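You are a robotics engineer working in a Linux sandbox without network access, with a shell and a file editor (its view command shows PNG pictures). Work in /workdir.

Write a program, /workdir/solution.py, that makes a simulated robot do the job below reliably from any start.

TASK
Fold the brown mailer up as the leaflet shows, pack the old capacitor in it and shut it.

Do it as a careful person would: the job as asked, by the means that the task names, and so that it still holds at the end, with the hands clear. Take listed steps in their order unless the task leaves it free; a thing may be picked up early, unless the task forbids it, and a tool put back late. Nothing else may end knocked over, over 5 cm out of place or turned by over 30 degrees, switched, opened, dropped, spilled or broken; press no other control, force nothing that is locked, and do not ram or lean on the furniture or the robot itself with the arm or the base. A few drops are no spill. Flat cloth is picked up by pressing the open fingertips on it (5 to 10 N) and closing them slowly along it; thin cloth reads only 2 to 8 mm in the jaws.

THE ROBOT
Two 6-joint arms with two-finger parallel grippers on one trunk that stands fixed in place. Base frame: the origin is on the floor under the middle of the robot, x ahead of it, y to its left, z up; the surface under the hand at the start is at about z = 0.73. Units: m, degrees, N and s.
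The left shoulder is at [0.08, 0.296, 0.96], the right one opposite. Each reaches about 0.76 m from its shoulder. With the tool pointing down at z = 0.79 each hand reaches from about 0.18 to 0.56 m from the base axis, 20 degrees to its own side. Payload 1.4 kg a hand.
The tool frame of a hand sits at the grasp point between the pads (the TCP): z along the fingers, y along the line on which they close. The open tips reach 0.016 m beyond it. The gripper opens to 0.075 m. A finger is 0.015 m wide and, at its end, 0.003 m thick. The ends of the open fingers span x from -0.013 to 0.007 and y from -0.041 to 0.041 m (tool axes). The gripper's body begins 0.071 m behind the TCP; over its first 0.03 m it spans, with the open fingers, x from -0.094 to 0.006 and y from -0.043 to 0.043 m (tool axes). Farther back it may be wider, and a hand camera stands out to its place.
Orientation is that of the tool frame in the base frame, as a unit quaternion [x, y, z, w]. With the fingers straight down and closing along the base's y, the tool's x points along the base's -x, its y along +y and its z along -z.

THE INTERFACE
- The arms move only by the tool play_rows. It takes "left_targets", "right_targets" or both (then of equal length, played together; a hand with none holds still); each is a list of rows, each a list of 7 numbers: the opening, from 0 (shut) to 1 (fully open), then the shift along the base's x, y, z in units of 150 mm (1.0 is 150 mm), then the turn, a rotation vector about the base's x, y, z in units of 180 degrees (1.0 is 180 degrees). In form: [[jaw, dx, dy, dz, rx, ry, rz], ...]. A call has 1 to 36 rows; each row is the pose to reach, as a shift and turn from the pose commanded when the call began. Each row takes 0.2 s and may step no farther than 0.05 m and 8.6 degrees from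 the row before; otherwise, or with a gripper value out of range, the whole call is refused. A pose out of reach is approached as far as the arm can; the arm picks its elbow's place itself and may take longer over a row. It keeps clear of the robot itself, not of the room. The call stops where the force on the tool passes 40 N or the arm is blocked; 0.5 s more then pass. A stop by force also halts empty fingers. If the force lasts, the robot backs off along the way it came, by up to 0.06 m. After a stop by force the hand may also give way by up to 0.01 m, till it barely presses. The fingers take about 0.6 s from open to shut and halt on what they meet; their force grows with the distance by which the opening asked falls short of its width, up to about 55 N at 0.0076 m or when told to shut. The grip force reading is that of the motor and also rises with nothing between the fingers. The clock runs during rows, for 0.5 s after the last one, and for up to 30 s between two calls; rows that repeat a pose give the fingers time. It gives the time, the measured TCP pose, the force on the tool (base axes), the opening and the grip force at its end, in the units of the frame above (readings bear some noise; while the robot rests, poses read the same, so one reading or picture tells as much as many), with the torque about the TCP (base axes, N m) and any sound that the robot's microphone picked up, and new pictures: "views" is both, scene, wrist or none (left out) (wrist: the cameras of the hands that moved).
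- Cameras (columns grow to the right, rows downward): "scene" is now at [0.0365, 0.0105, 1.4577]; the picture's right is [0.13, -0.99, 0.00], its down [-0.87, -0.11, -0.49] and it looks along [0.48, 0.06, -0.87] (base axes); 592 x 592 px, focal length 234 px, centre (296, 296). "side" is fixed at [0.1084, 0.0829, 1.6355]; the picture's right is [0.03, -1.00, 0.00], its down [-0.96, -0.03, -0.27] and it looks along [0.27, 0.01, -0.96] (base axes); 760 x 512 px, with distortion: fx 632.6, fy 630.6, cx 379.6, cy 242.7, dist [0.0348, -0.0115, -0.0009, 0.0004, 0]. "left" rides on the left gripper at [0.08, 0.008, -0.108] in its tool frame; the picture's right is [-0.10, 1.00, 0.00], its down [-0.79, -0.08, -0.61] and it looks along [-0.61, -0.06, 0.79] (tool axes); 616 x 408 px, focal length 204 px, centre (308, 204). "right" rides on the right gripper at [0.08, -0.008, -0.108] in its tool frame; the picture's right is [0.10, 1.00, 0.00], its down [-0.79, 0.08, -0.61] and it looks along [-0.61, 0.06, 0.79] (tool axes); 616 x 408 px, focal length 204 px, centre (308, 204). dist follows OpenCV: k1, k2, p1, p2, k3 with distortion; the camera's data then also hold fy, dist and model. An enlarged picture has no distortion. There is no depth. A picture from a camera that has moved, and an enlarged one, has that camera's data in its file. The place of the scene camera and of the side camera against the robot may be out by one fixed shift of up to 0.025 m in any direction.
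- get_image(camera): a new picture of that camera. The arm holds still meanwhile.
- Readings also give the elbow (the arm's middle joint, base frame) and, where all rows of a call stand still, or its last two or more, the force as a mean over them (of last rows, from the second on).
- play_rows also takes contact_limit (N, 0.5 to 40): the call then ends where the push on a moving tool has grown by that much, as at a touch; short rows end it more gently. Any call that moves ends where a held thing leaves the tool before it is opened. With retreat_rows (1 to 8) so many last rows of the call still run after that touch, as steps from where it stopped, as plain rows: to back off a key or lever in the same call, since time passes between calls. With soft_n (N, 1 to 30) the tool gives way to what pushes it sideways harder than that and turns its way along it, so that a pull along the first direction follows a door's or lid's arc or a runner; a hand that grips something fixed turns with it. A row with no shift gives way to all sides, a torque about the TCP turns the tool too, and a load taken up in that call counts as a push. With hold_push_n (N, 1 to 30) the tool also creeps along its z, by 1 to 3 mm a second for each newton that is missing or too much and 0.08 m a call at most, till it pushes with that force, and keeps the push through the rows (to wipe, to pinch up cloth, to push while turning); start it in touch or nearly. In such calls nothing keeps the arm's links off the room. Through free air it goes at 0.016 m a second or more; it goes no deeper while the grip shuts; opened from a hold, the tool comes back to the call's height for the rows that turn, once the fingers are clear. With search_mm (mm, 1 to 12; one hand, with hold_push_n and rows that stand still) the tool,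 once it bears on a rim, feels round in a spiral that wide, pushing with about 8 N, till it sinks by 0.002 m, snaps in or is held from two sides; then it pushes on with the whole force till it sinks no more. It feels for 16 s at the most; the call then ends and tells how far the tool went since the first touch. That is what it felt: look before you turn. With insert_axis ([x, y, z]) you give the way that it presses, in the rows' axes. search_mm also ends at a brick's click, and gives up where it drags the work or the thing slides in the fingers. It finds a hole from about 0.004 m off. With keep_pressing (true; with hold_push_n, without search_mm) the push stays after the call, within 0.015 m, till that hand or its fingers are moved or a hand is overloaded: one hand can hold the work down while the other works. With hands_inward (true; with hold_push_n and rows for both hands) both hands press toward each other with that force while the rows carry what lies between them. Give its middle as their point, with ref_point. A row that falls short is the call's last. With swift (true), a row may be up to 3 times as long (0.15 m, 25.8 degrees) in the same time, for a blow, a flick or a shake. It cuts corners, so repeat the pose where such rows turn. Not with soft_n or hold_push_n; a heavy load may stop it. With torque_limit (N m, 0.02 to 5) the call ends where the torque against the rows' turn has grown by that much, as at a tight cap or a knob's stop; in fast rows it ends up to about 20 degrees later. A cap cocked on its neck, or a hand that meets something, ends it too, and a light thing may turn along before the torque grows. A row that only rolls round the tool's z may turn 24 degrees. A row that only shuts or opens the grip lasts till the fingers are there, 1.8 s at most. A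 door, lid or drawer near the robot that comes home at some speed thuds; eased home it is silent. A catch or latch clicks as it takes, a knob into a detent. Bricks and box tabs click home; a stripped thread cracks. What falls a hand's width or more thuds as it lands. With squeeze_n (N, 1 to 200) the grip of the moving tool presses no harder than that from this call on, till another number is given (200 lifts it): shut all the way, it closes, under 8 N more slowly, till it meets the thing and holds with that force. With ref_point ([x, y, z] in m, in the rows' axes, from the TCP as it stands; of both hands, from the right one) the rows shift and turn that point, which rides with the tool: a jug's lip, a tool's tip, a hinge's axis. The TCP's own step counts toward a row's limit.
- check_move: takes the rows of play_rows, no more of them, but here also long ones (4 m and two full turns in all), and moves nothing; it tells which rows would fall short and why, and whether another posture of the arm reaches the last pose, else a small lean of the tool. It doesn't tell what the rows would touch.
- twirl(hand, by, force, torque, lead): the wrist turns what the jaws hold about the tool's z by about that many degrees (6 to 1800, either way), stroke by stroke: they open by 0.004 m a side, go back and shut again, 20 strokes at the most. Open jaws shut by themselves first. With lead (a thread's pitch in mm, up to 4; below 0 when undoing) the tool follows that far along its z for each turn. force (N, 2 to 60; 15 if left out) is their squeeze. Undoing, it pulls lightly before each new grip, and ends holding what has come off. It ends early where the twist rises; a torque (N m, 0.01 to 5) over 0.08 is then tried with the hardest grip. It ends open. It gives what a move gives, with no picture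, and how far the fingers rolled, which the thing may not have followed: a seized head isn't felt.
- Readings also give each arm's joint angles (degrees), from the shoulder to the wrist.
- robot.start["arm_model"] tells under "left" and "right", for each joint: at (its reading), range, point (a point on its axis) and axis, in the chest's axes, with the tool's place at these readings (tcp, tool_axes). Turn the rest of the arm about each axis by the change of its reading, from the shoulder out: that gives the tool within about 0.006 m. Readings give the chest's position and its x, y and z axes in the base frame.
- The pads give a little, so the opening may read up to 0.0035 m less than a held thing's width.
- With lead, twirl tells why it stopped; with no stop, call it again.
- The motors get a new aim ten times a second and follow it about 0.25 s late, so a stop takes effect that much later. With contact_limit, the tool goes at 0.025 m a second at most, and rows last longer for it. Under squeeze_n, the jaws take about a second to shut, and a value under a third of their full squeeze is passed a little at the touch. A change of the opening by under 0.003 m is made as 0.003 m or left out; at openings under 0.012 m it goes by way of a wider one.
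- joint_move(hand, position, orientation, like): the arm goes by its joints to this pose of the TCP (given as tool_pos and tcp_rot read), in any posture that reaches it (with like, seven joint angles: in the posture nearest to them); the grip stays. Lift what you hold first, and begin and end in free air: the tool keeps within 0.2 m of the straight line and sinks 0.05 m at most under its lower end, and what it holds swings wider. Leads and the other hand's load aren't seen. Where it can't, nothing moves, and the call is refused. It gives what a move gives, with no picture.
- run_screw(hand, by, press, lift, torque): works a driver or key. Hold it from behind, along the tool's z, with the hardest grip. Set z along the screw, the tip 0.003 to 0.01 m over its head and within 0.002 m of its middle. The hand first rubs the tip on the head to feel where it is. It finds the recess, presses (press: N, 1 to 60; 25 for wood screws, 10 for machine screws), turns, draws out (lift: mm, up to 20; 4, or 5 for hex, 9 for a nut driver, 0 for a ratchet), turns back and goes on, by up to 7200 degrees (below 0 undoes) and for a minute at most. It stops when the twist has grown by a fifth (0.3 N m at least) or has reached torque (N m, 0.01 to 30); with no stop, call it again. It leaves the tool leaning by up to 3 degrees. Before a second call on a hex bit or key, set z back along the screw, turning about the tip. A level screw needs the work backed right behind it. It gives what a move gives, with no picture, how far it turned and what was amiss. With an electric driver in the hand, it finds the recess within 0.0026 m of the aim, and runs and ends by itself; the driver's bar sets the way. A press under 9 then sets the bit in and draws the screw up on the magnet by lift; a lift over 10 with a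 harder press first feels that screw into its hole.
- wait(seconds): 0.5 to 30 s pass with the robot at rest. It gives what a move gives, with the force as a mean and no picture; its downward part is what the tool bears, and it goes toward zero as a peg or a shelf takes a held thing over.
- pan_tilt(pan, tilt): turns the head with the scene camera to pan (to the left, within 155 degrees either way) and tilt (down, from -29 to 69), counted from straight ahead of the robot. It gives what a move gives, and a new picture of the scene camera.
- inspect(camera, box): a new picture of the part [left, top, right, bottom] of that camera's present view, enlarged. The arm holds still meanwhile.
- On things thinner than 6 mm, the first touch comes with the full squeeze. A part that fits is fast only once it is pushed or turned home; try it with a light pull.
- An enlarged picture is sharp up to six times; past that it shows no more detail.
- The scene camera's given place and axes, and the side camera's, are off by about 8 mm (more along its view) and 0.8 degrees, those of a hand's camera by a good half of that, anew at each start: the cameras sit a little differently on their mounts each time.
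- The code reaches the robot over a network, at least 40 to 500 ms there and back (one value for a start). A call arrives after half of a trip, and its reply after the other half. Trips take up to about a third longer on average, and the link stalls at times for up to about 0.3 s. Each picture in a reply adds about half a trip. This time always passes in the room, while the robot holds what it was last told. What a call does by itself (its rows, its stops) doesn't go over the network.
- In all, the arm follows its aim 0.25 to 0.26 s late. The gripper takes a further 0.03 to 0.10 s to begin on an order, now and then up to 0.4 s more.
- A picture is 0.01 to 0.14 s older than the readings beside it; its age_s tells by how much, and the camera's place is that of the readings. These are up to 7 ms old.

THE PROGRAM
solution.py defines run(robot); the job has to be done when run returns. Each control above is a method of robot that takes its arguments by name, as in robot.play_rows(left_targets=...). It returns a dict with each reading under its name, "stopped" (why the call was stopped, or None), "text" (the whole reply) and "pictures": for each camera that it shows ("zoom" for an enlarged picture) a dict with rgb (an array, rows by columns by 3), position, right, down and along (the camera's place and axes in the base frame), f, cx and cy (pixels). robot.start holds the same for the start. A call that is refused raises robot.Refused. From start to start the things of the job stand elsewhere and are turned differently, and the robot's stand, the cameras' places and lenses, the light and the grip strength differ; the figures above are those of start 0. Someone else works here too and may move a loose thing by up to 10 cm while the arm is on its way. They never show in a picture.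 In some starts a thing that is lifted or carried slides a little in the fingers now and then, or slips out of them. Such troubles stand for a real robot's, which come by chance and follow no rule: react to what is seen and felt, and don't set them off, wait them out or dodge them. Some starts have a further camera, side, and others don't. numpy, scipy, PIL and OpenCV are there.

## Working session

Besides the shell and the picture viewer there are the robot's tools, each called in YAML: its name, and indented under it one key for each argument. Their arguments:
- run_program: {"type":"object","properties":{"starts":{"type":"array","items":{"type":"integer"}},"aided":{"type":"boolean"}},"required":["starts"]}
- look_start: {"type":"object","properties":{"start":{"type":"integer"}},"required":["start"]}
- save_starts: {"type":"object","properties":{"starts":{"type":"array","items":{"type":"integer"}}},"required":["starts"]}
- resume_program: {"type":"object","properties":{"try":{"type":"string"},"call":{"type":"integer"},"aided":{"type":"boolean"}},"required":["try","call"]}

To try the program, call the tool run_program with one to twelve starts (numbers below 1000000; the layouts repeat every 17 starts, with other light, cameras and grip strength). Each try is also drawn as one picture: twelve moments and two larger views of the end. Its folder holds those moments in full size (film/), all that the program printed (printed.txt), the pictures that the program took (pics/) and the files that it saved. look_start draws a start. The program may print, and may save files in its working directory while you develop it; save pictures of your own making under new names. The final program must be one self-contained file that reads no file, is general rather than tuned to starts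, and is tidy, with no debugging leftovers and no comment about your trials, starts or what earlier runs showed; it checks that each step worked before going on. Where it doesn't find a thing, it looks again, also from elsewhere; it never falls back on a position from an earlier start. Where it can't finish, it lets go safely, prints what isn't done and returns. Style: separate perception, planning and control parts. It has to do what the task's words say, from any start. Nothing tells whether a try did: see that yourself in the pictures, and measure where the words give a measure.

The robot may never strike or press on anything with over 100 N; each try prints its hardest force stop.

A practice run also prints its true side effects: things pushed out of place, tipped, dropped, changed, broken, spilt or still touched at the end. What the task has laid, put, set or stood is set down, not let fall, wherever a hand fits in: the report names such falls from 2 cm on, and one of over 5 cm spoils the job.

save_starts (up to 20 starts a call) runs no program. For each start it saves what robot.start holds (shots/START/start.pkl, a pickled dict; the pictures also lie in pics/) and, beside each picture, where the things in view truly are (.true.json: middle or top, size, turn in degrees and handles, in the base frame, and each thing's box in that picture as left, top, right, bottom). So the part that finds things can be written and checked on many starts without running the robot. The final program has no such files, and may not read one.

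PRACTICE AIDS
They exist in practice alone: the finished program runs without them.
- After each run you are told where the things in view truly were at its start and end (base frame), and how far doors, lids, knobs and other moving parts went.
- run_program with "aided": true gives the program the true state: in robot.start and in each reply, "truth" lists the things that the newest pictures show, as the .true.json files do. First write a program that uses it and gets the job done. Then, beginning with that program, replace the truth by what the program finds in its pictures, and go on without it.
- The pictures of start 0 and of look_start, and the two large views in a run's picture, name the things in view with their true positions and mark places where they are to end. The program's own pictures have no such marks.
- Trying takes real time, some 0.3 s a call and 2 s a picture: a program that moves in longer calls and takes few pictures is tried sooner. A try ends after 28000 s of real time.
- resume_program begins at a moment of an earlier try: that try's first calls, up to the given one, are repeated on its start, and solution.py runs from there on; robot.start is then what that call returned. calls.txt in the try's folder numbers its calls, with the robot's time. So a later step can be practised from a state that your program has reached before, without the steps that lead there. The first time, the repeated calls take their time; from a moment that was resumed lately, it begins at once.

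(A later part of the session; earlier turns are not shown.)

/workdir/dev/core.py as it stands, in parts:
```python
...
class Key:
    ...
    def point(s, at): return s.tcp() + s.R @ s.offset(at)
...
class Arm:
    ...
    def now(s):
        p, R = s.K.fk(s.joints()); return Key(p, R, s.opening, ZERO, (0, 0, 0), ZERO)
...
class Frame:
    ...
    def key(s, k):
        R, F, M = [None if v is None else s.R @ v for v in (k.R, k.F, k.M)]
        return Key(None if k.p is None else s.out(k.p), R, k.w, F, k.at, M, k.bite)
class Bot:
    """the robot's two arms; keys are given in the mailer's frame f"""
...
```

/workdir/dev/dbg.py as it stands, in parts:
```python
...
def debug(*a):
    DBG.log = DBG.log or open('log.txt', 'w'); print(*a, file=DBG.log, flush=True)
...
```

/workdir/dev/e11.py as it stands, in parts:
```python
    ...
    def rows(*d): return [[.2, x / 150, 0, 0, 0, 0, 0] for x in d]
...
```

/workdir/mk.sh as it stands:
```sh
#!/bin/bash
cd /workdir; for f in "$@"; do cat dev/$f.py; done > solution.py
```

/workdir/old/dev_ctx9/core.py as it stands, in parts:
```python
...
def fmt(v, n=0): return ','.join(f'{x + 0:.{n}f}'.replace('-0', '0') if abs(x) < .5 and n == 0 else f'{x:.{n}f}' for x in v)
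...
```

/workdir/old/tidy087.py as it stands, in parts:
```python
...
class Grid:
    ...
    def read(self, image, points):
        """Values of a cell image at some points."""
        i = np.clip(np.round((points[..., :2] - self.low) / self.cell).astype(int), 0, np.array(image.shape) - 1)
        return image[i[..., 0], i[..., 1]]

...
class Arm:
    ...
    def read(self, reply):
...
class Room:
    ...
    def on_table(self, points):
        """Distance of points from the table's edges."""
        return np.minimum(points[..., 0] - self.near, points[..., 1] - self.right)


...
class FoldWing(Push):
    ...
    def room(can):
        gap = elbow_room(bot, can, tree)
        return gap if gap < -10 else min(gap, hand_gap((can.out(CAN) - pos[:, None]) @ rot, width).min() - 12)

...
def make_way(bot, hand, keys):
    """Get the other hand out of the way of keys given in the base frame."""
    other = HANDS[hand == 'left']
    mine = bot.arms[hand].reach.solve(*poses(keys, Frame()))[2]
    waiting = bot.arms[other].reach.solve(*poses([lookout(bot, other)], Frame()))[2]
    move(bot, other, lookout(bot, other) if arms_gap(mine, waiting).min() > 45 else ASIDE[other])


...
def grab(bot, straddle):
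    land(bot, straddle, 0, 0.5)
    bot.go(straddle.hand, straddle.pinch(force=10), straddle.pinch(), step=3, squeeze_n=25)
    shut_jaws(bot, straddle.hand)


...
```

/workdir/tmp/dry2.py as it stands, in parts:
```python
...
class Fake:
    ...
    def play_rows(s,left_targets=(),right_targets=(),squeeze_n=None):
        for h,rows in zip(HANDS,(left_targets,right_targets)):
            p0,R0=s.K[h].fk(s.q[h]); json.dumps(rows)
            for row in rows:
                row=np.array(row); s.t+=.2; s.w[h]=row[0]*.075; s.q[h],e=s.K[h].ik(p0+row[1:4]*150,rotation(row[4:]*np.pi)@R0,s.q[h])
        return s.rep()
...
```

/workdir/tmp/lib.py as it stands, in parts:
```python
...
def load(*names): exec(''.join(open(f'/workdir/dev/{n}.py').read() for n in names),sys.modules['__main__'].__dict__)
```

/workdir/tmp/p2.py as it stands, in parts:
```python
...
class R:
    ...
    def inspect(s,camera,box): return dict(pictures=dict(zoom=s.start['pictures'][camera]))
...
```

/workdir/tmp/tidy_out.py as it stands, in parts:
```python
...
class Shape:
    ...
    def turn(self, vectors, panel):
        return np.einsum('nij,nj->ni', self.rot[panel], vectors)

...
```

```bash
cd /workdir; grep -n "^def slide" -A42 old/tidy087.py; grep -n "^def grip_margins" -A16 old/tidy087.py; grep -n "    def pinch" -A6 old/tidy087.py | head -12; python3 -c "
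import pickle; print(pickle.load(open('tmp/rooms.pkl','rb')))"; nproc
```

```text
1350:def slide_onto(shape, views, sizes=(16, 8, 4, 2)):
1351-    """Shift and turn a shape till its silhouettes cover the card best."""
1352-    best = shape.overlap(views)
1353-    for size in sizes:
1354-        for _ in range(8):
1355-            trials = [shape.shifted(size * d) for d in np.vstack([np.diag([1, 1, 0.45]), -np.diag([1, 1, 0.45])])]
1356-            scores = [trial.overlap(views) for trial in trials]
1357-            if max(scores) <= best:
1358-                break
1359-            best = max(scores)
1360-            shape = trials[np.argmax(scores)]
1361-    return shape
1362-
1363-
1364-def swing(shape, views, name, expected, toll):
1365-    """The shape with one crease at the angle that matches best; leaving the expected angle costs a toll."""
1366-
1367-    def worth(angle):
1368-        trial = Shape(shape.frame, {**shape.angles, name: angle})
1369-        if trial.corners[:, 2].min() < min(TABLE - 6, shape.corners[:, 2].min()):
1370-            return -np.inf
1371-        return trial.worth(views) - toll * min(1, abs(angle - expected) / 20)
1372-
1373-    low, high = SWING[name if name in SWING else name[0]]
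1374-    best = max([shape.angles[name], *np.arange(low, high + 1, 6.0)], key=worth)
1375-    return Shape(shape.frame, {**shape.angles, name: max((best, best - 2, best + 2), key=worth)})
1376-
1377-
1378-def edge_pulls(shape, view, reach):
1379-    """For each edge sample: how it moves in the picture with the shape, and how strong an edge lies at each offset."""
1380-    way = np.arange(-reach - 3, reach + 3.1, 0.5)
1381-    out = []
1382-    for (panel, points, uv, normals), image in (
1383-        (shape.outer_edges(view), view.card), (shape.inner_edges(view), view.busy)
1384-    ):
1385-        if not len(points):
1386-            continue
1387-        profile = np.nan_to_num(lookup(image, uv[:, None] + way[:, None] * normals[:, None]))
1388-        strength = (
1389-            np.maximum(0, profile[:, 3:-9] - profile[:, 9:-3] - 1)
1390-            if image is view.card
1391-            else np.maximum(0, profile[:, 6:-6] - 0.5 * (profile[:, :-12] + profile[:, 12:]) - 0.05)
1392-        )
--
3415:def slide(bot, flap, frames):
3416-    """Take the mailer by a curled flap and slide it along the frames."""
3417-    choices = grips(bot, flap)
3418-    cloud = standing(bot.angles, flap)
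3419-    held = grip_margins(bot, choices, frames).min(1)
3420-
3421-    def worth(i):
3422-        straddle = choices[i]
3423-        leaving = [straddle.pinch(55, up, 0) for up in (0, 40, CLEAR)]
3424-        return min(
3425-            held[i],
3426-            rate(bot, straddle.hand, straddle.landing(), bot.mailer, cloud, things=clutter(bot)),
3427-            footing(bot, straddle, bot.mailer),
3428-            rate(bot, straddle.hand, leaving, frames[-1], cloud) + 3,
3429-            10
3430-        ) - abs(straddle.beta) / 15
3431-
3432-    i = max(np.flatnonzero(held >= min(held.max(), -3)), key=worth)
3433-    straddle = choices[i]
3434-    hand = straddle.hand
3435-    shoved = 13 * cosd(min(90, straddle.start)) * flap.inward
3436-    keys = [
3437-        Frame(frame.out(-share * shoved), frame.yaw).key(straddle.pinch())
3438-        for frame, share in zip(frames, np.linspace(0, 1, len(frames)))
3439-    ]
3440-    make_way(bot, hand, keys)
3441-    bot.loose = set(flap.creases)
3442-    bot.busy = hand
3443-    bot.mishaps.append((straddle, bot.mailer))
3444-    grab(bot, straddle)
3445-    if 1 < bot.arms[hand].opening < 9:
3446-        bot.send({hand: bot.arms[hand].commands(fill(bot.arms[hand].key, keys, 20, 5))})
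3447-        bot.mailer = frames[-1]
3448-        bot.mishaps.pop()
3449-    bot.go(
3450-        hand, straddle.pinch(0, 1, 0), straddle.pinch(0, 5, 0), straddle.pinch(14, 6, 0), straddle.pinch(30, 7, 0),
3451-        straddle.pinch(55, 12, 0), step=5
3452-    )
3453-    bot.go(hand, straddle.pinch(55, CLEAR, 0))
3454-
3455-
3456-# ---------------------------------------------------------------------------------------------------------------------
3457-# Control: the folds
1966:def grip_margins(bot, choices, frames, up=0):
1967-    """Margin of each grip in each frame, at some height over the flap."""
1968-    out = np.zeros((len(choices), len(frames)))
1969-    for hand in HANDS:
1970-        mine = [i for i, straddle in enumerate(choices) if straddle.hand == hand]
1971-        keys = [choices[i].pinch(up=up) for i in mine]
1972-        pos, rot = [np.concatenate(v) for v in zip(*[poses(keys, frame) for frame in frames])]
1973-        _, margin, balls = bot.arms[hand].reach.solve(pos, rot)
1974-        table, body = room_gap(bot.room, balls)
1975-        out[mine] = np.min(
1976-            [margin - 4, table, (body - 36) / 2, bot.room.on_table(pos) + 25], 0
1977-        ).reshape(len(frames), -1).T
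1978-    return out
1979-
1980-
1981-def plan_slide(bot, start, goal, things):
1982-    """(score, handle, frames of the first leg, all frames) of the best way to bring the mailer to a goal in one or two
1846:    def pinch(self, width=0.0, up=0.0, force=4):
1847-        """The jaws upright round the flap, at its hinge."""
1848-        return Key(self.spot + (3 + up) * UP, self.rot(0), width, -force * UP, (self.at[0], 0, 16), ZERO)
1849-
1850-    def outline(self, hard=False):
1851-        """The keys that bound a stroke."""
1852-        return [
--
2460:    def pinch(self, x, z, lean=0.0, width=12.0, force=0.0):
2461-        """The jaws squeezing the double wall, the inner fingertip at x and z."""
2462-        return Key(
2463-            vec(self.side * x, self.ALONG, z), across(self.side, lean, 0, self.TILT), width, -force * UP, self.at,
{0: (np.int64(192), np.int64(-398), np.int64(622)), 1: (np.int64(300), np.int64(-346), np.int64(730)), 2: (np.int64(200), np.int64(-446), np.int64(630)), 3: (np.int64(252), np.int64(-346), np.int64(682)), 4: (np.int64(252), np.int64(-298), np.int64(682)), 5: (np.int64(304), np.int64(-298), np.int64(734)), 6: (np.int64(300), np.int64(-398), np.int64(730)), 7: (np.int64(200), np.int64(-398), np.int64(630)), 8: (np.int64(252), -398, np.int64(682)), 9: (np.int64(200), np.int64(-398), np.int64(630)), 10: (np.int64(304), np.int64(-346), np.int64(734)), 11: (np.int64(300), -398, np.int64(730)), 12: (np.int64(252), np.int64(-454), np.int64(682)), 13: (np.int64(300), np.int64(-346), np.int64(730)), 14: (np.int64(204), -398, np.int64(634)), 15: (np.int64(200), np.int64(-450), np.int64(630)), 16: (np.int64(300), -398, np.int64(730))}
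2
```

```bash
cd /workdir/tmp; python3 - <<'E'
s=open('../old/tidy087.py').read()
old="    make_way(bot, hand, keys)\n    bot.loose = set(flap.creases)\n    bot.busy = hand\n    bot.mishaps.append((straddle, bot.mailer))\n    grab("
assert s.count(old)==1
s=s.replace(old,"    E_=bot.room.on_table(np.array([k.pos for k in keys])); print('\\n   slide',hand,flap.creases[0],bot.mailer.origin[:2].round(),round(bot.mailer.yaw),'->',round(frames[-1].yaw),'edge',E_.min().round(), E_.round().astype(int).tolist() if E_.min()<15 else '',end='')\n"+old)
open('probe087.py','w').write(s)
E
(OMP_NUM_THREADS=1 python3 dry2.py probe087.py 1 0 2 3 4 5 6 7 > p1.txt 2>&1 &  OMP_NUM_THREADS=1 python3 dry2.py probe087.py 8 9 10 11 12 13 14 15 16 > p2.txt 2>&1; wait); cat p1.txt p2.txt | grep -v calls | sed 's/The mailer.*//' | cut -c1-200
```

```text
1 
   slide left ('top', 1) [527. 273.] 144 -> 156 edge 34.0 
   slide left ('top', 1) [480. 168.] 155 -> 236 edge 6.0 [46, 36, 27, 20, 14, 10, 7, 6, 6, 8, 11, 16, 21, 28, 36]
   slide right ('top', 1) [414.  51.] 236 -> 209 edge -19.0 [31, 17, 4, -8, -19]
   slide right front [410.  16.] 209 -> 270 edge 42.0 
0 
   slide left ('top', -1) [350. 159.] -133 -> -90 edge 163.0 
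   slide left ('top', -1) [356.   2.] -91 -> -151 edge 168.0 
   slide right front [372.   5.] -148 -> -90 edge 174.0 
2 
   slide left front [372. 198.] 178 -> 224 edge 107.0 
   slide left front [320.  88.] 224 -> 270 edge 91.0 
   slide right front [360. -32.] 269 -> 209 edge 93.0 
   slide right front [389.  51.] 207 -> 270 edge 125.0 
3 
   slide left front [392. 292.] -158 -> -124 edge 116.0 
   slide left front [397. 150.] -130 -> -90 edge 74.0 
   slide right front [406.  -6.] -93 -> -151 edge 72.0 
   slide right front [390.  44.] -152 -> -90 edge 73.0 
4 
   slide left front [404. 347.] -131 -> -124 edge 122.0 
   slide left front [403. 188.] -122 -> -151 edge 129.0 
   slide right front [382.  49.] -151 -> -90 edge 64.0 
5 
   slide left ('top', -1) [504. 256.] -103 -> -90 edge 64.0 
   slide left ('top', -1) [394.  15.] -92 -> -151 edge 95.0 
   slide left front [413.  35.] -153 -> -137 edge 107.0 
   slide right front [422.  31.] -141 -> -90 edge 47.0 
6 
   slide left ('top', -1) [433. 170.] -62 -> -90 edge 64.0 
   slide left ('top', -1) [407.  -3.] -90 -> -151 edge 108.0 
   slide left front [413.  44.] -151 -> -126 edge 98.0 
   slide right front [411.  37.] -126 -> -90 edge 41.0 
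7 
   slide left ('top', -1) [364. 199.] -79 -> -90 edge 100.0 
   slide left ('top', -1) [361.  -5.] -90 -> -151 edge 162.0 
   slide right front [393.  36.] -151 -> -90 edge 128.0 
8 
   slide left front [457.  95.] -52 -> -90 edge 54.0 
   slide right front [397.   9.] -87 -> -151 edge 63.0 
   slide right front [383.  25.] -153 -> -90 edge 66.0 
9 
   slide left front [425.  99.] -16 -> -90 edge 66.0 
   slide right front [346.   3.] -90 -> -151 edge 82.0 
   slide right front [391.  41.] -152 -> -90 edge 126.0 
10 
   slide right ('top', 1) [465. 164.] -117 -> -90 edge 93.0 
   slide right ('top', 1) [400.   9.] -90 -> -151 edge -19.0 [97, 86, 74, 63, 52, 41, 30, 20, 11, 2, -6, -13, -19]
   slide left front [423.  44.] -152 -> -121 edge 94.0 
   slide left front [417.  17.] -119 -> -90 edge 44.0 
11 
   slide left front [443.  49.] -59 -> -90 edge 36.0 
   slide right ('top', 1) [404.  -2.] -89 -> -151 edge -19.0 [107, 95, 82, 70, 58, 46, 35, 24, 14, 5, -4, -12, -19]
   slide left front [423.  39.] -153 -> -121 edge 99.0 
   slide left front [424.  21.] -119 -> -90 edge 55.0 
12 
   slide right ('top', 1) [408. -46.] -96 -> -90 edge 141.0 
   slide right ('top', 1) [399.  -1.] -90 -> -151 edge 0.0 [148, 134, 120, 106, 92, 78, 65, 52, 40, 29, 19, 9, 0]
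   slide right front [385.  41.] -147 -> -90 edge 66.0 
13 
   slide left front [447. 237.] -133 -> -112 edge 81.0 
   slide left front [421. 125.] -110 -> -151 edge 86.0 
   slide left front [430.  33.] -150 -> -120 edge 101.0 
   slide right front [417.  13.] -121 -> -90 edge 66.0 
14 
   slide left front [375. 158.] -68 -> -90 edge 50.0 
   slide right front [349. -19.] -90 -> -151 edge 80.0 
   slide right front [393.  33.] -148 -> -90 edge 122.0 
15 
   slide left front [375.  99.] -66 -> -90 edge 53.0 
   slide right front [357.  -8.] -87 -> -151 edge 83.0 
   slide right front [378.   3.] -152 -> -90 edge 166.0 
16 
   slide left ('top', 1) [494.  59.] 62 -> 37 edge 263.0 
   slide right front [465.  47.] 38 -> -26 edge 64.0 
   slide left front [438.  32.] -25 -> -90 edge 36.0 
   slide right ('top', 1) [403.   1.] -89 -> -151 edge -19.0 [104, 92, 80, 68, 56, 45, 34, 23, 13, 4, -4, -12, -19]
   slide left front [417.  46.] -151 -> -125 edge 101.0 
   slide right front [423.  37.] -123 -> -90 edge 53.0 
```

```bash
cd /workdir; grep -n "    def send" -A14 dev/core.py | cut -c1-260; grep -n "    def commands" -A22 dev/core.py | cut -c1-260;  grep -n "^def fill" -A8 dev/*.py | cut -c1-260 | head -12; grep -n "    def go" -A5 dev/core.py | cut -c1-260
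```

```text
172:    def send(s, C, **kw):
173-        n = max(map(len, C.values())); todo = [{h: v[min(i, len(v) - 1)] for h, v in C.items()} for i in range(n)]; heard = ''
174-        for _ in range(n + 20):
175-            if not todo: break
176-            prev = {h: s.A[h].qc for h in C}; batch = []
177-            while todo and len(batch) < 36:
178-                row = todo[0]; big = 0
179-                for h in C:
180-                    (p0, R0), (p1, R1) = s.A[h].drawn.fk(prev[h]), s.A[h].drawn.fk(row[h][0])
181-                    big = max(big, norm(p1 - p0) / 48, np.degrees(norm(logm(R1 @ R0.T))) / 8.3)
182-                if big > 1: row = {h: (prev[h] + (row[h][0] - prev[h]) / np.ceil(big * 1.1),) + row[h][1:] for h in C}
183-                else: todo.pop(0)
184-                batch.append(row); prev = {h: row[h][0] for h in C}
185-            args = {}
186-            for h in C:
131:    def commands(s, rows):
132-        out = []; q = s.goal; slip = s.slip
133-        for k in rows:
134-            q1, e = s.K.ik(k.tcp(), k.R, q, clip=False)
135-            dq = q1 - q; slip = slip + (np.sign(dq) - slip) * np.minimum(1, abs(dq) / np.radians(0.15)); q = q1
136-            p, _, P, A = s.K.links(q); tau = (cross(A, k.p - P) @ k.F + (0 if k.M is None else A @ k.M)) / 1000
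137-            give = tau * (1 / s.KP + s.FLEX); tau = tau / max(1, norm(give @ cross(A, k.p - P)) / 188, np.degrees(abs(give).max()) / 24)
138-            lead = s.band(p) * slip + tau / s.KP; qc = q - s.off + s.BIAS + lead + tau * s.FLEX + s.PLAY * np.tanh(lead * s.KP / .2)
139-            allowed = np.clip(qc, *(s.K.lim + (.002, -.002)).T); need(e <= 1 and np.degrees(abs(allowed - qc)).max() < 3, f'the {s.h} hand cannot reach {k.p.round()}')
140-            out.append((allowed, q, slip, k))
141-        return out
142-class Frame:
143-    def __init__(s, t=ZERO, yaw=0.): s.t = np.asarray(t, float); s.yaw = yaw; s.R = Rz(yaw)
144-    def out(s, p): return s.t + np.asarray(p, float) @ s.R.T
145-    def into(s, p): return (np.asarray(p, float) - s.t) @ s.R
146-    def key(s, k):
147-        R, F, M = [None if v is None else s.R @ v for v in (k.R, k.F, k.M)]
148-        return Key(None if k.p is None else s.out(k.p), R, k.w, F, k.at, M, k.bite)
149-class Bot:
150-    """the robot's two arms; keys are given in the mailer's frame f"""
151-    def __init__(s, robot):
152-        s.r = robot; s.last = {}; s.A = {h: Arm(robot.start, h) for h in HANDS}; s.f = Frame(); s.pics = {}; s.note(robot.start)
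153-        s.angles = dict.fromkeys(CREASES, 0.); s.loose = set(); s.can = s.lay = None; s.packed = False; s.room = Room(); s.lookouts = {}; s.head = s.stations = None; s.busy = s.carrier = 'right'; s.held = None; s.mishaps = []; s.slips = Counter(); s.tries 
dev/core.py:82:def fill(start, keys, step=25, turn=6):
dev/core.py-83-    out = []; a = start
dev/core.py-84-    for k in keys:
dev/core.py-85-        at = k.at or a.at; p0 = a.point(at)
dev/core.py-86-        b = Key(p0 if k.p is None else k.p, a.R if k.R is None else k.R, a.w if k.w is None else k.w, a.F if k.F is None else k.F, at, a.M if k.M is None else k.M, k.bite)
dev/core.py-87-        v = logm(b.R @ a.R.T)
dev/core.py-88-        n = int(np.ceil(max(1, norm(b.p - p0) / step, np.degrees(norm(v)) / turn, norm(b.F - a.F) / 4, abs(b.w - a.w) / (step * 2)) - 1e-6))
dev/core.py-89-        for t in np.arange(1, n + 1) / n:
dev/core.py-90-            out.append(Key(p0 + (b.p - p0) * t, expm(v * t) @ a.R, a.w + (b.w - a.w) * t, a.F + (b.F - a.F) * t, at, a.M + (b.M - a.M) * t, b.bite))
209:    def go(s, h, *keys, step=25, turn=6, **kw): return s.send({h: s.plan(h, keys, step, turn)}, **kw)
210-    def tip(s, h, at=TIP): return s.f.into(s.A[h].now().point(at))
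211-    def axes(s, h): return s.f.R.T @ s.A[h].now().R
212-def grip(head, lean=0., beta=0., flip=1):
213-    """jaws close along `head`; lean>0: the hand's top goes toward `head`; beta tilts it along the hinge"""
214-    return Rz(head) @ Ry(lean) @ Rx(beta) @ DOWN @ Rz(90 * flip)
```

```bash
cd /workdir; cat > dev/probe137.py <<'E'
class Done(Exception): pass
_send = Bot.send; SL = []
def send(s, C, **kw):
    if DBG.step == 'sliding the mailer' and len(C) == 1 and not kw:
        (h, rows), = C.items()
        if len(rows) > 12 and all(r[3].w == 0 and r[3].F[2] < -3 for r in rows):
            SL.append(1); debug('SLIDE', h, len(rows), 'edge', s.room.near)
            for i, r in enumerate(rows): debug('   row', i, fmt(r[3].p), 'q', fmt(np.degrees(r[0])), 'dq', fmt(np.degrees(r[0] - r[1]), 1))
            try:
                for i in range(0, len(rows), 3):
                    _send(s, {h: rows[i:i + 3]}); a = s.A[h]
                    debug('   at', i + 2, fmt(a.now().point(a.key.at)), 'want', fmt(a.key.p), 'F', s.last[h + '_wrist_force'], s.last[h + '_joint angles'])
            except Failed as e: debug('   STOP', e, s.last[h + '_wrist_force']); raise Done
            if len(SL) == 2: raise Done
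            return ''
    return _send(s, C, **kw)
Bot.send = send
_run = run
def run(robot):
    try: _run(robot)
    except Done: pass
E
./mk.sh core box see survey plan shape crease slide push can ops calib sense job dbg probe137; python3 -m py_compile solution.py && echo ok; sed -n 186,208p dev/core.py | cut -c1-240
```

```text
ok
            for h in C:
                a = s.A[h]; p0, R0 = a.drawn.fk(a.qc); args[h + '_targets'] = rows = []
                for row in batch:
                    p, R = a.drawn.fk(row[h][0]); k = row[h][3]
                    rows.append([float(np.clip((k.w - k.bite) / OPEN, 0, 1))] + np.r_[(p - p0) / 150, logm(R @ R0.T) / np.pi].tolist())
            r = s.call('play_rows', **args, **kw); heard += r['text']; why = r['stopped'] or ''.join(re.findall('.*out of reach.*', r['text']))
            ended = re.search(r'row (\d+)', why); done = int(ended[1]) if ended else len(batch)
            for h in C:
                a = s.A[h]; a.qc, a.goal, a.slip, a.key = batch[done - 1][h]; a.jaw = a.key.w
            if 'left the tool' in why:
                C = {h: (a.qc, a.goal, a.slip, a.key) for h, a in s.A.items()}; todo = [{**C, **row} for row in batch[done - 1:] + todo]; s.regain(); debug('   (left the tool)')
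            elif not r['stopped'] and (short := re.search(r'short by ([\d.]+) m', why)) and float(short[1]) < .02:
                s.regain(C); todo = batch[done:] + todo; debug('   (fell short)', why[-70:])
                for h in C: s.A[h].goal, s.A[h].slip, s.A[h].key = batch[done - 1][h][1:]
            elif why: s.regain(); raise Failed(why)
        return heard
    def settle(s, h, tol=1.2, tries=2, gain=.9):
        """make up for what the arm falls short of its last key"""
        a = s.A[h]
        for _ in range(tries):
            if norm(a.now().point(a.key.at) - a.key.p) < tol: break
            step = gain * (a.goal - a.joints()); s.send({h: [(a.qc + step, a.goal, a.slip, a.key)] * 2})
    def plan(s, h, keys, step=25, turn=6): return s.A[h].commands(fill(s.A[h].key, [s.f.key(k) for k in keys], step, turn))
```

run_program:
  starts: [137]
  aided: true

```text
start 137: the program ran to its end; ended at 322 s after 169 calls; force stops 0; side effects: return box is still touched; return box front is still touched; picture: runs/089_start137/film.png
truly, at the start (base frame, m): brown mailer middle [0.527, 0.273, 0.731], turned 144.0 degrees; old capacitor middle [0.43, -0.101, 0.746], turned -170.0 degrees; brown mailer inside top [0.525, 0.27, 0.733], turned 144.0 degrees; brown mailer right lid wing middle [0.353, 0.202, 0.731], turned to 0.0 degrees (shut 90.0, open 0.0); brown mailer right back ear middle [0.39, 0.275, 0.731], turned to 0.0 degrees (shut 90.0, open 0.0); brown mailer right inner wall middle [0.384, 0.375, 0.731], turned to 0.0 degrees (shut 90.0, open 0.0); brown mailer right wall top middle [0.407, 0.359, 0.731], turned to 0.0 degrees (shut 90.0, open 0.0); brown mailer right outer wall middle [0.431, 0.342, 0.731],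 turned to -0.0 degrees (shut 90.0, open 0.0); brown mailer lid middle [0.435, 0.145, 0.731], turned to -0.0 degrees (shut 90.0, open 0.0); brown mailer back wall middle [0.481, 0.208, 0.731], turned to -0.0 degrees (shut 90.0, open 0.0); brown mailer tuck flap middle [0.392, 0.085, 0.731], turned to -0.0 degrees (shut 90.0, open 0.0); brown mailer right front ear middle [0.481, 0.402, 0.731], turned to -0.0 degrees (shut 90.0, open 0.0); brown mailer front wall middle [0.573, 0.337, 0.731], turned to 0.0 degrees (shut 90.0, open 0.0); brown mailer left lid wing middle [0.516, 0.085, 0.731], turned to 0.0 degrees (shut 90.0, open 0.0); brown mailer left back ear middle [0.574, 0.143, 0.731], turned to 0.0 degrees (shut 90.0, open 0.0)
truly, at the end (base frame, m): brown mailer middle [0.437, 0.077, 0.732], turned -133.0 degrees; old capacitor middle [0.362, -0.3, 0.746], turned -179.0 degrees; brown mailer inside top [0.44, 0.074, 0.733], turned -133.0 degrees; brown mailer front wall middle [0.397, 0.114, 0.757], turned to 89.7 degrees (shut 90.0, open 0.0); brown mailer right front ear middle [0.32, 0.03, 0.756], turned to 0.1 degrees (shut 90.0, open 0.0); brown mailer right outer wall middle [0.356, -0.01, 0.732], turned to 0.6 degrees (shut 90.0, open 0.0); brown mailer right wall top middle [0.337, -0.032, 0.732], turned to 1.2 degrees (shut 90.0, open 0.0); brown mailer right inner wall middle [0.33, -0.039, 0.757], turned to 73.8 degrees (shut 90.0, open 0.0); brown mailer back wall middle [0.496, 0.023, 0.731], turned to -0.0 degrees (shut 90.0, open 0.0); brown mailer right back ear middle [0.418, -0.059, 0.732], turned to 0.6 degrees (shut 90.0, open 0.0); brown mailer left front ear middle [0.474, 0.197, 0.756], turned to 0.0 degrees (shut 90.0, open 0.0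); brown mailer left outer wall middle [0.518, 0.165, 0.732], turned to 0.0 degrees (shut 90.0, open 0.0); brown mailer left wall top middle [0.537, 0.186, 0.732], turned to 0.0 degrees (shut 90.0, open 0.0); brown mailer left back ear middle [0.571, 0.108, 0.732], turned to 0.0 degrees (shut 90.0, open 0.0); brown mailer lid middle [0.553, -0.03, 0.732], turned to 0.0 degrees (shut 90.0, open 0.0); brown mailer right lid wing middle [0.486, -0.104, 0.732], turned to 0.5 degrees (shut 90.0, open 0.0)
truly, parts that move: brown mailer right lid wing turns from 90 (shut) to 0 (open) degrees: 0 at the start, 0 to 0.5 on the way, 0.5 at the end; brown mailer right back ear turns from 90 (shut) to 0 (open) degrees: 0 at the start, 0 to 0.6 on the way, 0.6 at the end; brown mailer right inner wall turns from 90 (shut) to 0 (open) degrees: 0 at the start, -0.2 to 124.2 on the way, 73.8 at the end; brown mailer right wall top turns from 90 (shut) to 0 (open) degrees: 0 at the start, 0 to 11 on the way, 1.2 at the end; brown mailer right outer wall turns from 90 (shut) to 0 (open) degrees: -0 at the start, -0.1 to 1.1 on the way, 0.6 at the end; brown mailer lid turns from 90 (shut) to 0 (open) degrees: -0 at the start, -0 to -0 on the way, 0 at the end; brown mailer back wall turns from 90 (shut) to 0 (open) degrees: -0 at the start, -0 to -0 on the way, -0 at the end; brown mailer tuck flap turns from 90 (shut) to 0 (open) degrees: -0 at the start, -0 to -0 on the way, -0 at the end
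t 322 real 490 dict_values([1, 4, 2]) fw=59 bw=-1 l=1 tf=-0 rfe=0 rbe=-1 row=-1 rwt=-1 riw=78 rlw=-1 lfe=1 lbe=1 low=1 lwt=-0 liw=-2 llw=1
```

```bash
cd /workdir; cp old/tidy087.py solution.py; d=$(ls -d runs/* | tail -1); echo $d; grep -n "SLIDE" $d/log.txt; awk '/SLIDE/{n++} n>=2' $d/log.txt | cut -c1-200 | head -70; grep "slide\|  = " $d/log.txt | cut -c1-170
```

```text
runs/089_start137
36:SLIDE left 20 edge 300
89:SLIDE left 17 edge 300
SLIDE left 17 edge 300
   row 0 414,171,733 q 20,48,93,39,93,19 dq 1.0,0.2,0.2,-0.7,3.5,-2.4
   row 1 410,165,733 q 20,47,94,38,93,22 dq 1.0,-0.1,0.8,-1.6,3.5,-2.4
   row 2 406,159,733 q 21,47,96,37,93,26 dq 1.0,-0.1,0.8,-1.6,3.5,-2.4
   row 3 401,153,733 q 22,46,97,37,93,29 dq 1.0,-0.1,0.8,-1.5,3.5,-2.4
   row 4 397,148,733 q 22,46,98,36,93,33 dq 1.0,-0.1,0.8,-1.5,3.6,-2.4
   row 5 393,141,733 q 23,45,98,36,93,36 dq 1.0,-0.1,0.8,-1.5,3.6,-2.4
   row 6 389,135,733 q 24,45,99,36,93,40 dq 1.0,-0.1,0.8,-1.4,3.6,-2.4
   row 7 385,129,733 q 25,44,100,35,93,43 dq 1.0,-0.1,0.8,-1.4,3.6,-2.4
   row 8 382,123,733 q 26,44,101,35,93,47 dq 1.0,-0.1,0.8,-1.3,3.6,-2.4
   row 9 378,116,733 q 27,44,102,35,93,51 dq 1.0,-0.1,0.9,-1.3,3.6,-2.4
   row 10 374,110,733 q 27,43,102,35,93,54 dq 1.0,-0.1,0.9,-1.2,3.6,-2.4
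   row 11 371,103,733 q 28,43,103,34,93,58 dq 1.0,-0.1,0.9,-1.2,3.6,-2.4
   row 12 368,96,733 q 29,43,103,34,93,61 dq 1.0,-0.1,0.9,-1.1,3.6,-2.4
   row 13 365,89,733 q 30,42,104,34,93,65 dq 1.0,-0.1,0.9,-1.0,3.6,-2.4
   row 14 362,83,733 q 31,42,104,34,93,69 dq 1.0,-0.1,0.9,-1.0,3.6,-2.4
   row 15 359,76,733 q 32,42,104,34,93,73 dq 1.0,-0.1,0.9,-0.9,3.6,-2.4
   row 16 356,69,733 q 33,42,105,34,93,76 dq 1.0,-0.1,0.9,-0.8,3.6,-2.4
   at 2 410,167,734 want 406,159,733 F [8.0, 1.5, 1.9] [20.0, 46.5, 0.0, 94.2, 38.8, 92.9, 24.2]
   at 5 398,155,734 want 393,141,733 F [4.7, 2.5, 4.4] [22.0, 45.0, 0.0, 97.1, 37.9, 94.2, 34.2]
   at 8 386,135,734 want 382,123,733 F [5.3, 1.2, 3.6] [24.7, 43.7, 0.0, 99.5, 36.9, 94.5, 45.3]
   at 11 378,121,734 want 371,103,733 F [5.8, 2.4, 5.9] [26.8, 42.3, 0.0, 102.0, 35.8, 94.9, 55.9]
   at 14 370,97,734 want 362,83,733 F [5.4, 1.6, 4.8] [30.2, 41.6, 0.0, 103.0, 35.0, 95.0, 67.6]
   at 17 367,81,734 want 356,69,733 F [4.0, 1.1, 4.5] [32.2, 41.4, 0.0, 103.4, 34.5, 94.9, 75.2]
Traceback (most recent call last):
  File "solution.py", line 1432, in run
    while todo: work(B, PHASES[todo[0]]); todo.pop(0)
                ~~~~^^^^^^^^^^^^^^^^^^^^
  File "solution.py", line 1424, in work
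    try: act()
         ~~~^^
  File "solution.py", line 1360, in <lambda>
    return 'sliding the mailer', lambda: slide(B, flap, frames)
                                         ~~~~~^^^^^^^^^^^^^^^^^
  File "solution.py", line 828, in slide
    if 1 < B.A[h].opening < 9: B.send({h: B.A[h].commands(fill(B.A[h].key, keys, 20, 5))}); B.f = frames[-1]; B.mishaps.pop()
                               ~~~~~~^^^^^^^^^^^^^^^^^^^^^^^^^^^^^^^^^^^^^^^^^^^^^^^^^^^^^
  File "solution.py", line 1531, in send
    if len(SL) == 2: raise Done
                     ^^^^^^^^^^
<run_path>.Done

   = 530,271 yaw 143.7 can 436,-101 9  call 62 #0 ag 0.98
   = 530,271 yaw 143.6 can 367,-303 0 riw=3 call 80 #1 ag 0.95
   = 530,271 yaw 143.8 can 367,-303 0 riw=31 call 95 #2 ag 0.98
   = 531,271 yaw 143.5 can 367,-303 0 riw=75 call 110 #3 ag 0.99
slide ('top', 1) left [148.   0.] -30 -1 score 3 to [452. 108.] 181
   = 462,120 yaw 182.7 can 367,-303 0 riw=77 call 130 #4 ag 0.92
   = 461,120 yaw 182.9 can 367,-303 0 fw=28 riw=77 liw=-3 call 145 #5 ag 0.88
   = 462,119 yaw 182.9 can 367,-303 0 fw=59 riw=78 call 160 #6 ag 0.94
slide front left [ 45. -54.] 0 -1 score 10 to [431.  60.] 226
    return 'sliding the mailer', lambda: slide(B, flap, frames)
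  File "solution.py", line 828, in slide
```

```bash
cd /workdir; python3 - <<'E'
import pickle
s=pickle.load(open('shots/120/start.pkl','rb'))
for j in s['arm_model']['left']['joints'] if 'joints' in s['arm_model']['left'] else s['arm_model']['left'].items(): print(j)
E
grep -n "^class Reach" -A34 dev/plan.py | cut -c1-250; grep -n "^def room_gap" -A10 dev/plan.py | cut -c1-250
cat > solution.py <<'E'
def run(robot):
    print(robot.start['text'][:420])
E
```

```text
('at', [3.77, -2.65, 0.0, 110.73, 71.78, 89.36, 3.65])
('range', [[-148.0, 173.0], [-88.0, 118.0], [0.0, 0.0], [2.0, 175.0], [-88.0, 88.0], [2.0, 178.0], [-118.0, 118.0]])
('point', [[0.06, 0.3, -0.0409], [0.08, 0.2987, 0.0], [0.08, 0.2987, 0.0], [0.0678, 0.2995, 0.2637], [0.3187, 0.2829, 0.2447], [0.3583, 0.2803, 0.1708], [0.319, 0.2825, 0.1354]])
('axis', [[0.0, 0.0, -1.0], [0.0657, 0.9978, 0.0], [0.0, 0.0, 0.0], [0.0657, 0.9978, 0.0], [0.0657, 0.9978, 0.0], [0.9978, -0.0657, 0.0026], [-0.0019, 0.0113, 0.9999]])
('slides', [False, False, False, False, False, False, False])
('tcp', [0.2752, 0.2812, 0.0044])
('tool_axes', [[-1.0, 0.0022, -0.0019], [0.0022, 0.9999, -0.0113], [0.0019, -0.0113, -0.9999]])
```

resume_program:
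  try: "087_start137"
  call: 128
  aided: true

```text
start 137: the program ran to its end; ended at 230 s after 0 calls; force stops 0; side effects: return box right roll is still touched; return box right inner is still touched; picture: runs/090_start137/film.png
truly, at the start (base frame, m): brown mailer middle [0.527, 0.273, 0.731], turned 144.0 degrees; old capacitor middle [0.43, -0.101, 0.746], turned -170.0 degrees; brown mailer inside top [0.525, 0.27, 0.733], turned 144.0 degrees; brown mailer right lid wing middle [0.353, 0.202, 0.731], turned to 0.0 degrees (shut 90.0, open 0.0); brown mailer right back ear middle [0.39, 0.275, 0.731], turned to 0.0 degrees (shut 90.0, open 0.0); brown mailer right inner wall middle [0.384, 0.375, 0.731], turned to 0.0 degrees (shut 90.0, open 0.0); brown mailer right wall top middle [0.407, 0.359, 0.731], turned to 0.0 degrees (shut 90.0, open 0.0); brown mailer right outer wall middle [0.431, 0.342, 0.731], turned to -0.0 degrees (shut 90.0, open 0.0); brown mailer lid middle [0.435, 0.145, 0.731], turned to -0.0 degrees (shut 90.0, open 0.0); brown mailer back wall middle [0.481, 0.208, 0.731], turned to -0.0 degrees (shut 90.0, open 0.0); brown mailer tuck flap middle [0.392, 0.085, 0.731], turned to -0.0 degrees (shut 90.0, open 0.0); brown mailer right front ear middle [0.481, 0.402, 0.731], turned to -0.0 degrees (shut 90.0, open 0.0); brown mailer front wall middle [0.573, 0.337, 0.731], turned to 0.0 degrees (shut 90.0, open 0.0); brown mailer left lid wing middle [0.516, 0.085, 0.731], turned to 0.0 degrees (shut 90.0, open 0.0); brown mailer left back ear middle [0.574, 0.143, 0.731], turned to 0.0 degrees (shut 90.0, open 0.0)
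truly, at the end (base frame, m): brown mailer middle [0.492, 0.098, 0.732], turned 157.0 degrees; old capacitor middle [0.361, -0.301, 0.746], turned -179.0 degrees; brown mailer inside top [0.49, 0.095, 0.733], turned 157.0 degrees; brown mailer right inner wall middle [0.353, 0.157, 0.757], turned to 90.2 degrees (shut 90.0, open 0.0); brown mailer right wall top middle [0.355, 0.156, 0.731], turned to 0.1 degrees (shut 90.0, open 0.0); brown mailer right outer wall middle [0.382, 0.144, 0.731], turned to -0.0 degrees (shut 90.0, open 0.0); brown mailer right front ear middle [0.417, 0.214, 0.732], turned to 0.0 degrees (shut 90.0, open 0.0); brown mailer right back ear middle [0.357, 0.07, 0.732], turned to 0.1 degrees (shut 90.0, open 0.0); brown mailer front wall middle [0.522, 0.171, 0.732], turned to 0.4 degrees (shut 90.0, open 0.0); brown mailer right lid wing middle [0.338, -0.009, 0.732], turned to 0.1 degrees (shut 90.0, open 0.0); brown mailer back wall middle [0.461, 0.025, 0.732], turned to -0.0 degrees (shut 90.0, open 0.0); brown mailer lid middle [0.431, -0.047, 0.732], turned to 0.0 degrees (shut 90.0, open 0.0); brown mailer left outer wall middle [0.601, 0.052, 0.732], turned to 0.0 degrees (shut 90.0, open 0.0); brown mailer left front ear middle [0.626, 0.126, 0.732], turned to 0.2 degrees (shut 90.0, open 0.0); brown mailer left back ear middle [0.566, -0.018, 0.732], turned to 0.0 degrees (shut 90.0, open 0.0); brown mailer tuck flap middle [0.402, -0.115, 0.732], turned to -0.0 degrees (shut 90.0, open 0.0)
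truly, parts that move: brown mailer right lid wing turns from 90 (shut) to 0 (open) degrees: 0 at the start, 0 to 0.1 on the way, 0.1 at the end; brown mailer right back ear turns from 90 (shut) to 0 (open) degrees: 0 at the start, 0 to 0.1 on the way, 0.1 at the end; brown mailer right inner wall turns from 90 (shut) to 0 (open) degrees: 0 at the start, -0.1 to 123.1 on the way, 90.2 at the end; brown mailer right wall top turns from 90 (shut) to 0 (open) degrees: 0 at the start, 0 to 11.1 on the way, 0.1 at the end; brown mailer right outer wall turns from 90 (shut) to 0 (open) degrees: -0 at the start, -0.1 to 1.1 on the way, -0 at the end; brown mailer lid turns from 90 (shut) to 0 (open) degrees: -0 at the start, -0 to -0 on the way, 0 at the end; brown mailer back wall turns from 90 (shut) to 0 (open) degrees: -0 at the start, -0 to -0 on the way, -0 at the end; brown mailer tuck flap turns from 90 (shut) to 0 (open) degrees: -0 at the start, -0 to -0 on the way, -0 at the end
time_s: 229.7
left_tool_pos: [0.3546, 0.1571, 0.7463]
left_tcp_rot: [0.809, 0.493, -0.266, 0.175]
left_wrist_force: [-1.7, 1.6, 5.1]
left_ft_torque: [-0.01, -0.13, -0.06]
left_opening: 0.0023
left_grasp_force: 24.7
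left_joint angles: [14.5, 36.9, 0.0, 116.5, 34.6, 53.6, -105.4]
left_elbow: [0.233, 0.2549, 1.171]
right_tool_pos: [0.3846, -0.3011, 0.9832]
right_tcp_rot: [-0.39, 0.819, 0.246, 0.341]
right_wrist_force: [
```

```bash
cd /workdir; cp old/tidy087.py solution.py
```

```text
(no output)
```

```bash
cd /workdir; cat > solution.py <<'E'
import numpy as np
from scipy.spatial.transform import Rotation as Ro
def run(robot):
    p0=np.array([0.3546, 0.1571, 0.7463]); R0=Ro.from_quat([0.809, 0.493, -0.266, 0.175])
    a=np.array([.492,.098,0]); b=np.array([.431,.060,0]); rel=p0-a
    def pose(v):
        w=np.sin(np.pi*v); turn=Ro.from_euler('z',69*(v+w/np.pi),degrees=True)
        return a+(b-a)*v+turn.apply(rel), turn
    vs=np.linspace(0,1,25); prev=pose(0)
    for i in range(0,24,2):
        rows=[]
        for v in vs[i+1:i+3]:
            p,t=pose(v); rows.append([0.]+list((p-prev[0])/.15)+list((t*prev[1].inv()).as_rotvec()/np.pi))
        prev=(p,t); r=robot.play_rows(left_targets=rows)
        print(i+2,r['left_tool_pos'],r['left_wrist_force'],r['left_joint angles'],r['stopped'],[l for l in r['text'].split('\n') if 'reach' in l or 'sound' in l])
        if r['stopped']: break
E
```

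```text
(no output)
```

resume_program:
  try: "087_start137"
  call: 128
  aided: false

```text
start 137: the program ran to its end; ended at 243 s after 12 calls; force stops 0; side effects: return box right roll is still touched; return box right inner is still touched; picture: runs/091_start137/film.png
truly, at the start (base frame, m): brown mailer middle [0.527, 0.273, 0.731], turned 144.0 degrees; old capacitor middle [0.43, -0.101, 0.746], turned -170.0 degrees; brown mailer inside top [0.525, 0.27, 0.733], turned 144.0 degrees; brown mailer right lid wing middle [0.353, 0.202, 0.731], turned to 0.0 degrees (shut 90.0, open 0.0); brown mailer right back ear middle [0.39, 0.275, 0.731], turned to 0.0 degrees (shut 90.0, open 0.0); brown mailer right inner wall middle [0.384, 0.375, 0.731], turned to 0.0 degrees (shut 90.0, open 0.0); brown mailer right wall top middle [0.407, 0.359, 0.731], turned to 0.0 degrees (shut 90.0, open 0.0); brown mailer right outer wall middle [0.431, 0.342, 0.731], turned to -0.0 degrees (shut 90.0, open 0.0); brown mailer lid middle [0.435, 0.145, 0.731], turned to -0.0 degrees (shut 90.0, open 0.0); brown mailer back wall middle [0.481, 0.208, 0.731], turned to -0.0 degrees (shut 90.0, open 0.0); brown mailer tuck flap middle [0.392, 0.085, 0.731], turned to -0.0 degrees (shut 90.0, open 0.0); brown mailer right front ear middle [0.481, 0.402, 0.731], turned to -0.0 degrees (shut 90.0, open 0.0); brown mailer front wall middle [0.573, 0.337, 0.731], turned to 0.0 degrees (shut 90.0, open 0.0); brown mailer left lid wing middle [0.516, 0.085, 0.731], turned to 0.0 degrees (shut 90.0, open 0.0); brown mailer left back ear middle [0.574, 0.143, 0.731], turned to 0.0 degrees (shut 90.0, open 0.0)
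truly, at the end (base frame, m): brown mailer middle [0.45, 0.066, 0.732], turned -135.0 degrees; old capacitor middle [0.361, -0.301, 0.746], turned -179.0 degrees; brown mailer inside top [0.453, 0.063, 0.733], turned -135.0 degrees; brown mailer right inner wall middle [0.344, -0.041, 0.757], turned to 90.1 degrees (shut 90.0, open 0.0); brown mailer right wall top middle [0.346, -0.039, 0.732], turned to 0.7 degrees (shut 90.0, open 0.0); brown mailer right outer wall middle [0.366, -0.018, 0.731], turned to -0.0 degrees (shut 90.0, open 0.0); brown mailer right front ear middle [0.315, 0.041, 0.732], turned to 0.0 degrees (shut 90.0, open 0.0); brown mailer right back ear middle [0.425, -0.07, 0.732], turned to 0.1 degrees (shut 90.0, open 0.0); brown mailer front wall middle [0.394, 0.122, 0.732], turned to 0.4 degrees (shut 90.0, open 0.0); brown mailer right lid wing middle [0.492, -0.117, 0.732], turned to 0.1 degrees (shut 90.0, open 0.0); brown mailer back wall middle [0.506, 0.01, 0.732], turned to -0.0 degrees (shut 90.0, open 0.0); brown mailer lid middle [0.562, -0.045, 0.732], turned to 0.0 degrees (shut 90.0, open 0.0); brown mailer left outer wall middle [0.534, 0.15, 0.732], turned to 0.0 degrees (shut 90.0, open 0.0); brown mailer left front ear middle [0.475, 0.201, 0.732], turned to 0.2 degrees (shut 90.0, open 0.0); brown mailer left back ear middle [0.585, 0.091, 0.732], turned to 0.0 degrees (shut 90.0, open 0.0); brown mailer tuck flap middle [0.614, -0.098, 0.732], turned to -0.0 degrees (shut 90.0, open 0.0)
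truly, parts that move: brown mailer right lid wing turns from 90 (shut) to 0 (open) degrees: 0 at the start, 0 to 0.1 on the way, 0.1 at the end; brown mailer right back ear turns from 90 (shut) to 0 (open) degrees: 0 at the start, 0 to 0.1 on the way, 0.1 at the end; brown mailer right inner wall turns from 90 (shut) to 0 (open) degrees: 0 at the start, 0 to 91.5 on the way, 90.1 at the end; brown mailer right wall top turns from 90 (shut) to 0 (open) degrees: 0 at the start, 0 to 1.3 on the way, 0.7 at the end; brown mailer right outer wall turns from 90 (shut) to 0 (open) degrees: -0 at the start, -0 to -0 on the way, -0 at the end; brown mailer lid turns from 90 (shut) to 0 (open) degrees: -0 at the start, -0 to -0 on the way, 0 at the end; brown mailer back wall turns from 90 (shut) to 0 (open) degrees: -0 at the start, -0 to -0 on the way, -0 at the end; brown mailer tuck flap turns from 90 (shut) to 0 (open) degrees: -0 at the start, -0 to -0 on the way, -0 at the end
2 [0.3481, 0.1301, 0.7472] [5.8, 3.2, 3.2] [19.6, 32.4, 0.0, 124.7, 17.8, 53.6, -84.6] None []
4 [0.3435, 0.1016, 0.7478] [5.4, 5.4, 5.9] [25.5, 29.8, 0.0, 130.9, 1.7, 57.2, -63.6] None []
6 [0.3378, 0.0664, 0.7487] [1.5, 0.8, 4.5] [32.6, 29.6, 0.0, 133.2, -9.8, 63.0, -45.5] None []
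8 [0.3342, 0.0379, 0.7496] [-0.3, 3.3, 4.4] [38.1, 30.3, 0.0, 133.1, -16.1, 69.4, -31.5] None []
10 [0.3359, 0.015, 0.7504] [-2.5, 5.8, 7.8] [42.0, 31.8, 0.0, 131.0, -18.6, 75.3, -21.0] None []
12 [0.3396, -0.0045, 0.751] [-2.0, 5.2, 9.7] [45.3, 33.5, 0.0, 127.9, -19.0, 81.3, -12.9] None []
14 [0.3426, -0.0192, 0.7516] [-4.2, 7.5, 7.8] [47.5, 34.9, 0.0, 125.2, -18.7, 85.9, -6.8] None []
16 [0.3447, -0.0289, 0.752] [-3.5, 5.7, 4.7] [49.1, 35.8, 0.0, 123.3, -18.1, 89.1, -3.1] None []
18 [0.3449, -0.0353, 0.7526] [-3.5, 5.2, 5.3] [50.1, 36.5, 0.0, 121.9, -17.4, 91.2, -0.3] None []
20 [0.3439, -0.0392, 0.7526] [-1.8, 5.5, 5.3] [51.0, 36.8, 0.0, 121.2, -17.0, 92.9, 1.4] None []
22 [0.3431, -0.0411, 0.7526] [-1.9, 6.2, 5.4] [51.8, 36.9, 0.0, 120.9, -16.7, 94.5, 2.3] None []
24 [0.3379, -0.0461, 0.7529] [0.2, 3.5, 3.7] [52.9, 36.9, 0.0, 120.8, -16.6, 95.4, 3.2] None []
```

```bash
cd /workdir; cp old/tidy087.py solution.py
```

```text
(no output)
```

```bash
cd /workdir; cat > solution.py <<'E'
import numpy as np
from scipy.spatial.transform import Rotation as Ro
def run(robot):
    p0=np.array([0.3546, 0.1571, 0.7463]); a=np.array([.492,.098,0]); b=np.array([.414,.051,0]); rel=p0-a
    for early,back in ((1,0),(0,0),(0,.02)):
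        def pose(v):
            w=np.sin(np.pi*v); turn=Ro.from_euler('z',79*(v+early*w/np.pi),degrees=True)
            return a+(b-a)*v+turn.apply(rel)-(back*w,0,0), turn
        for vs in (np.linspace(0,1,25),np.linspace(1,0,25)):
            prev=pose(vs[0]); rows=[]
            for v in vs[1:]:
                p,t=pose(v); rows.append([0.]+list((p-prev[0])/.15)+list((t*prev[1].inv()).as_rotvec()/np.pi))
            r=robot.play_rows(left_targets=rows)
            print(early,back,'least x',round(min(pose(v)[0][0] for v in vs),3),r['left_tool_pos'],r['left_tcp_rot'],r['left_wrist_force'],r['left_joint angles'],r['stopped'],[l for l in r['text'].split('\n') if 'reach' in l or 'sound' in l])
            if r['stopped']: robot.get_image(camera='left'); robot.inspect(camera='scene', box=[170, 220, 400, 400]); return
E
```

```text
(no output)
```

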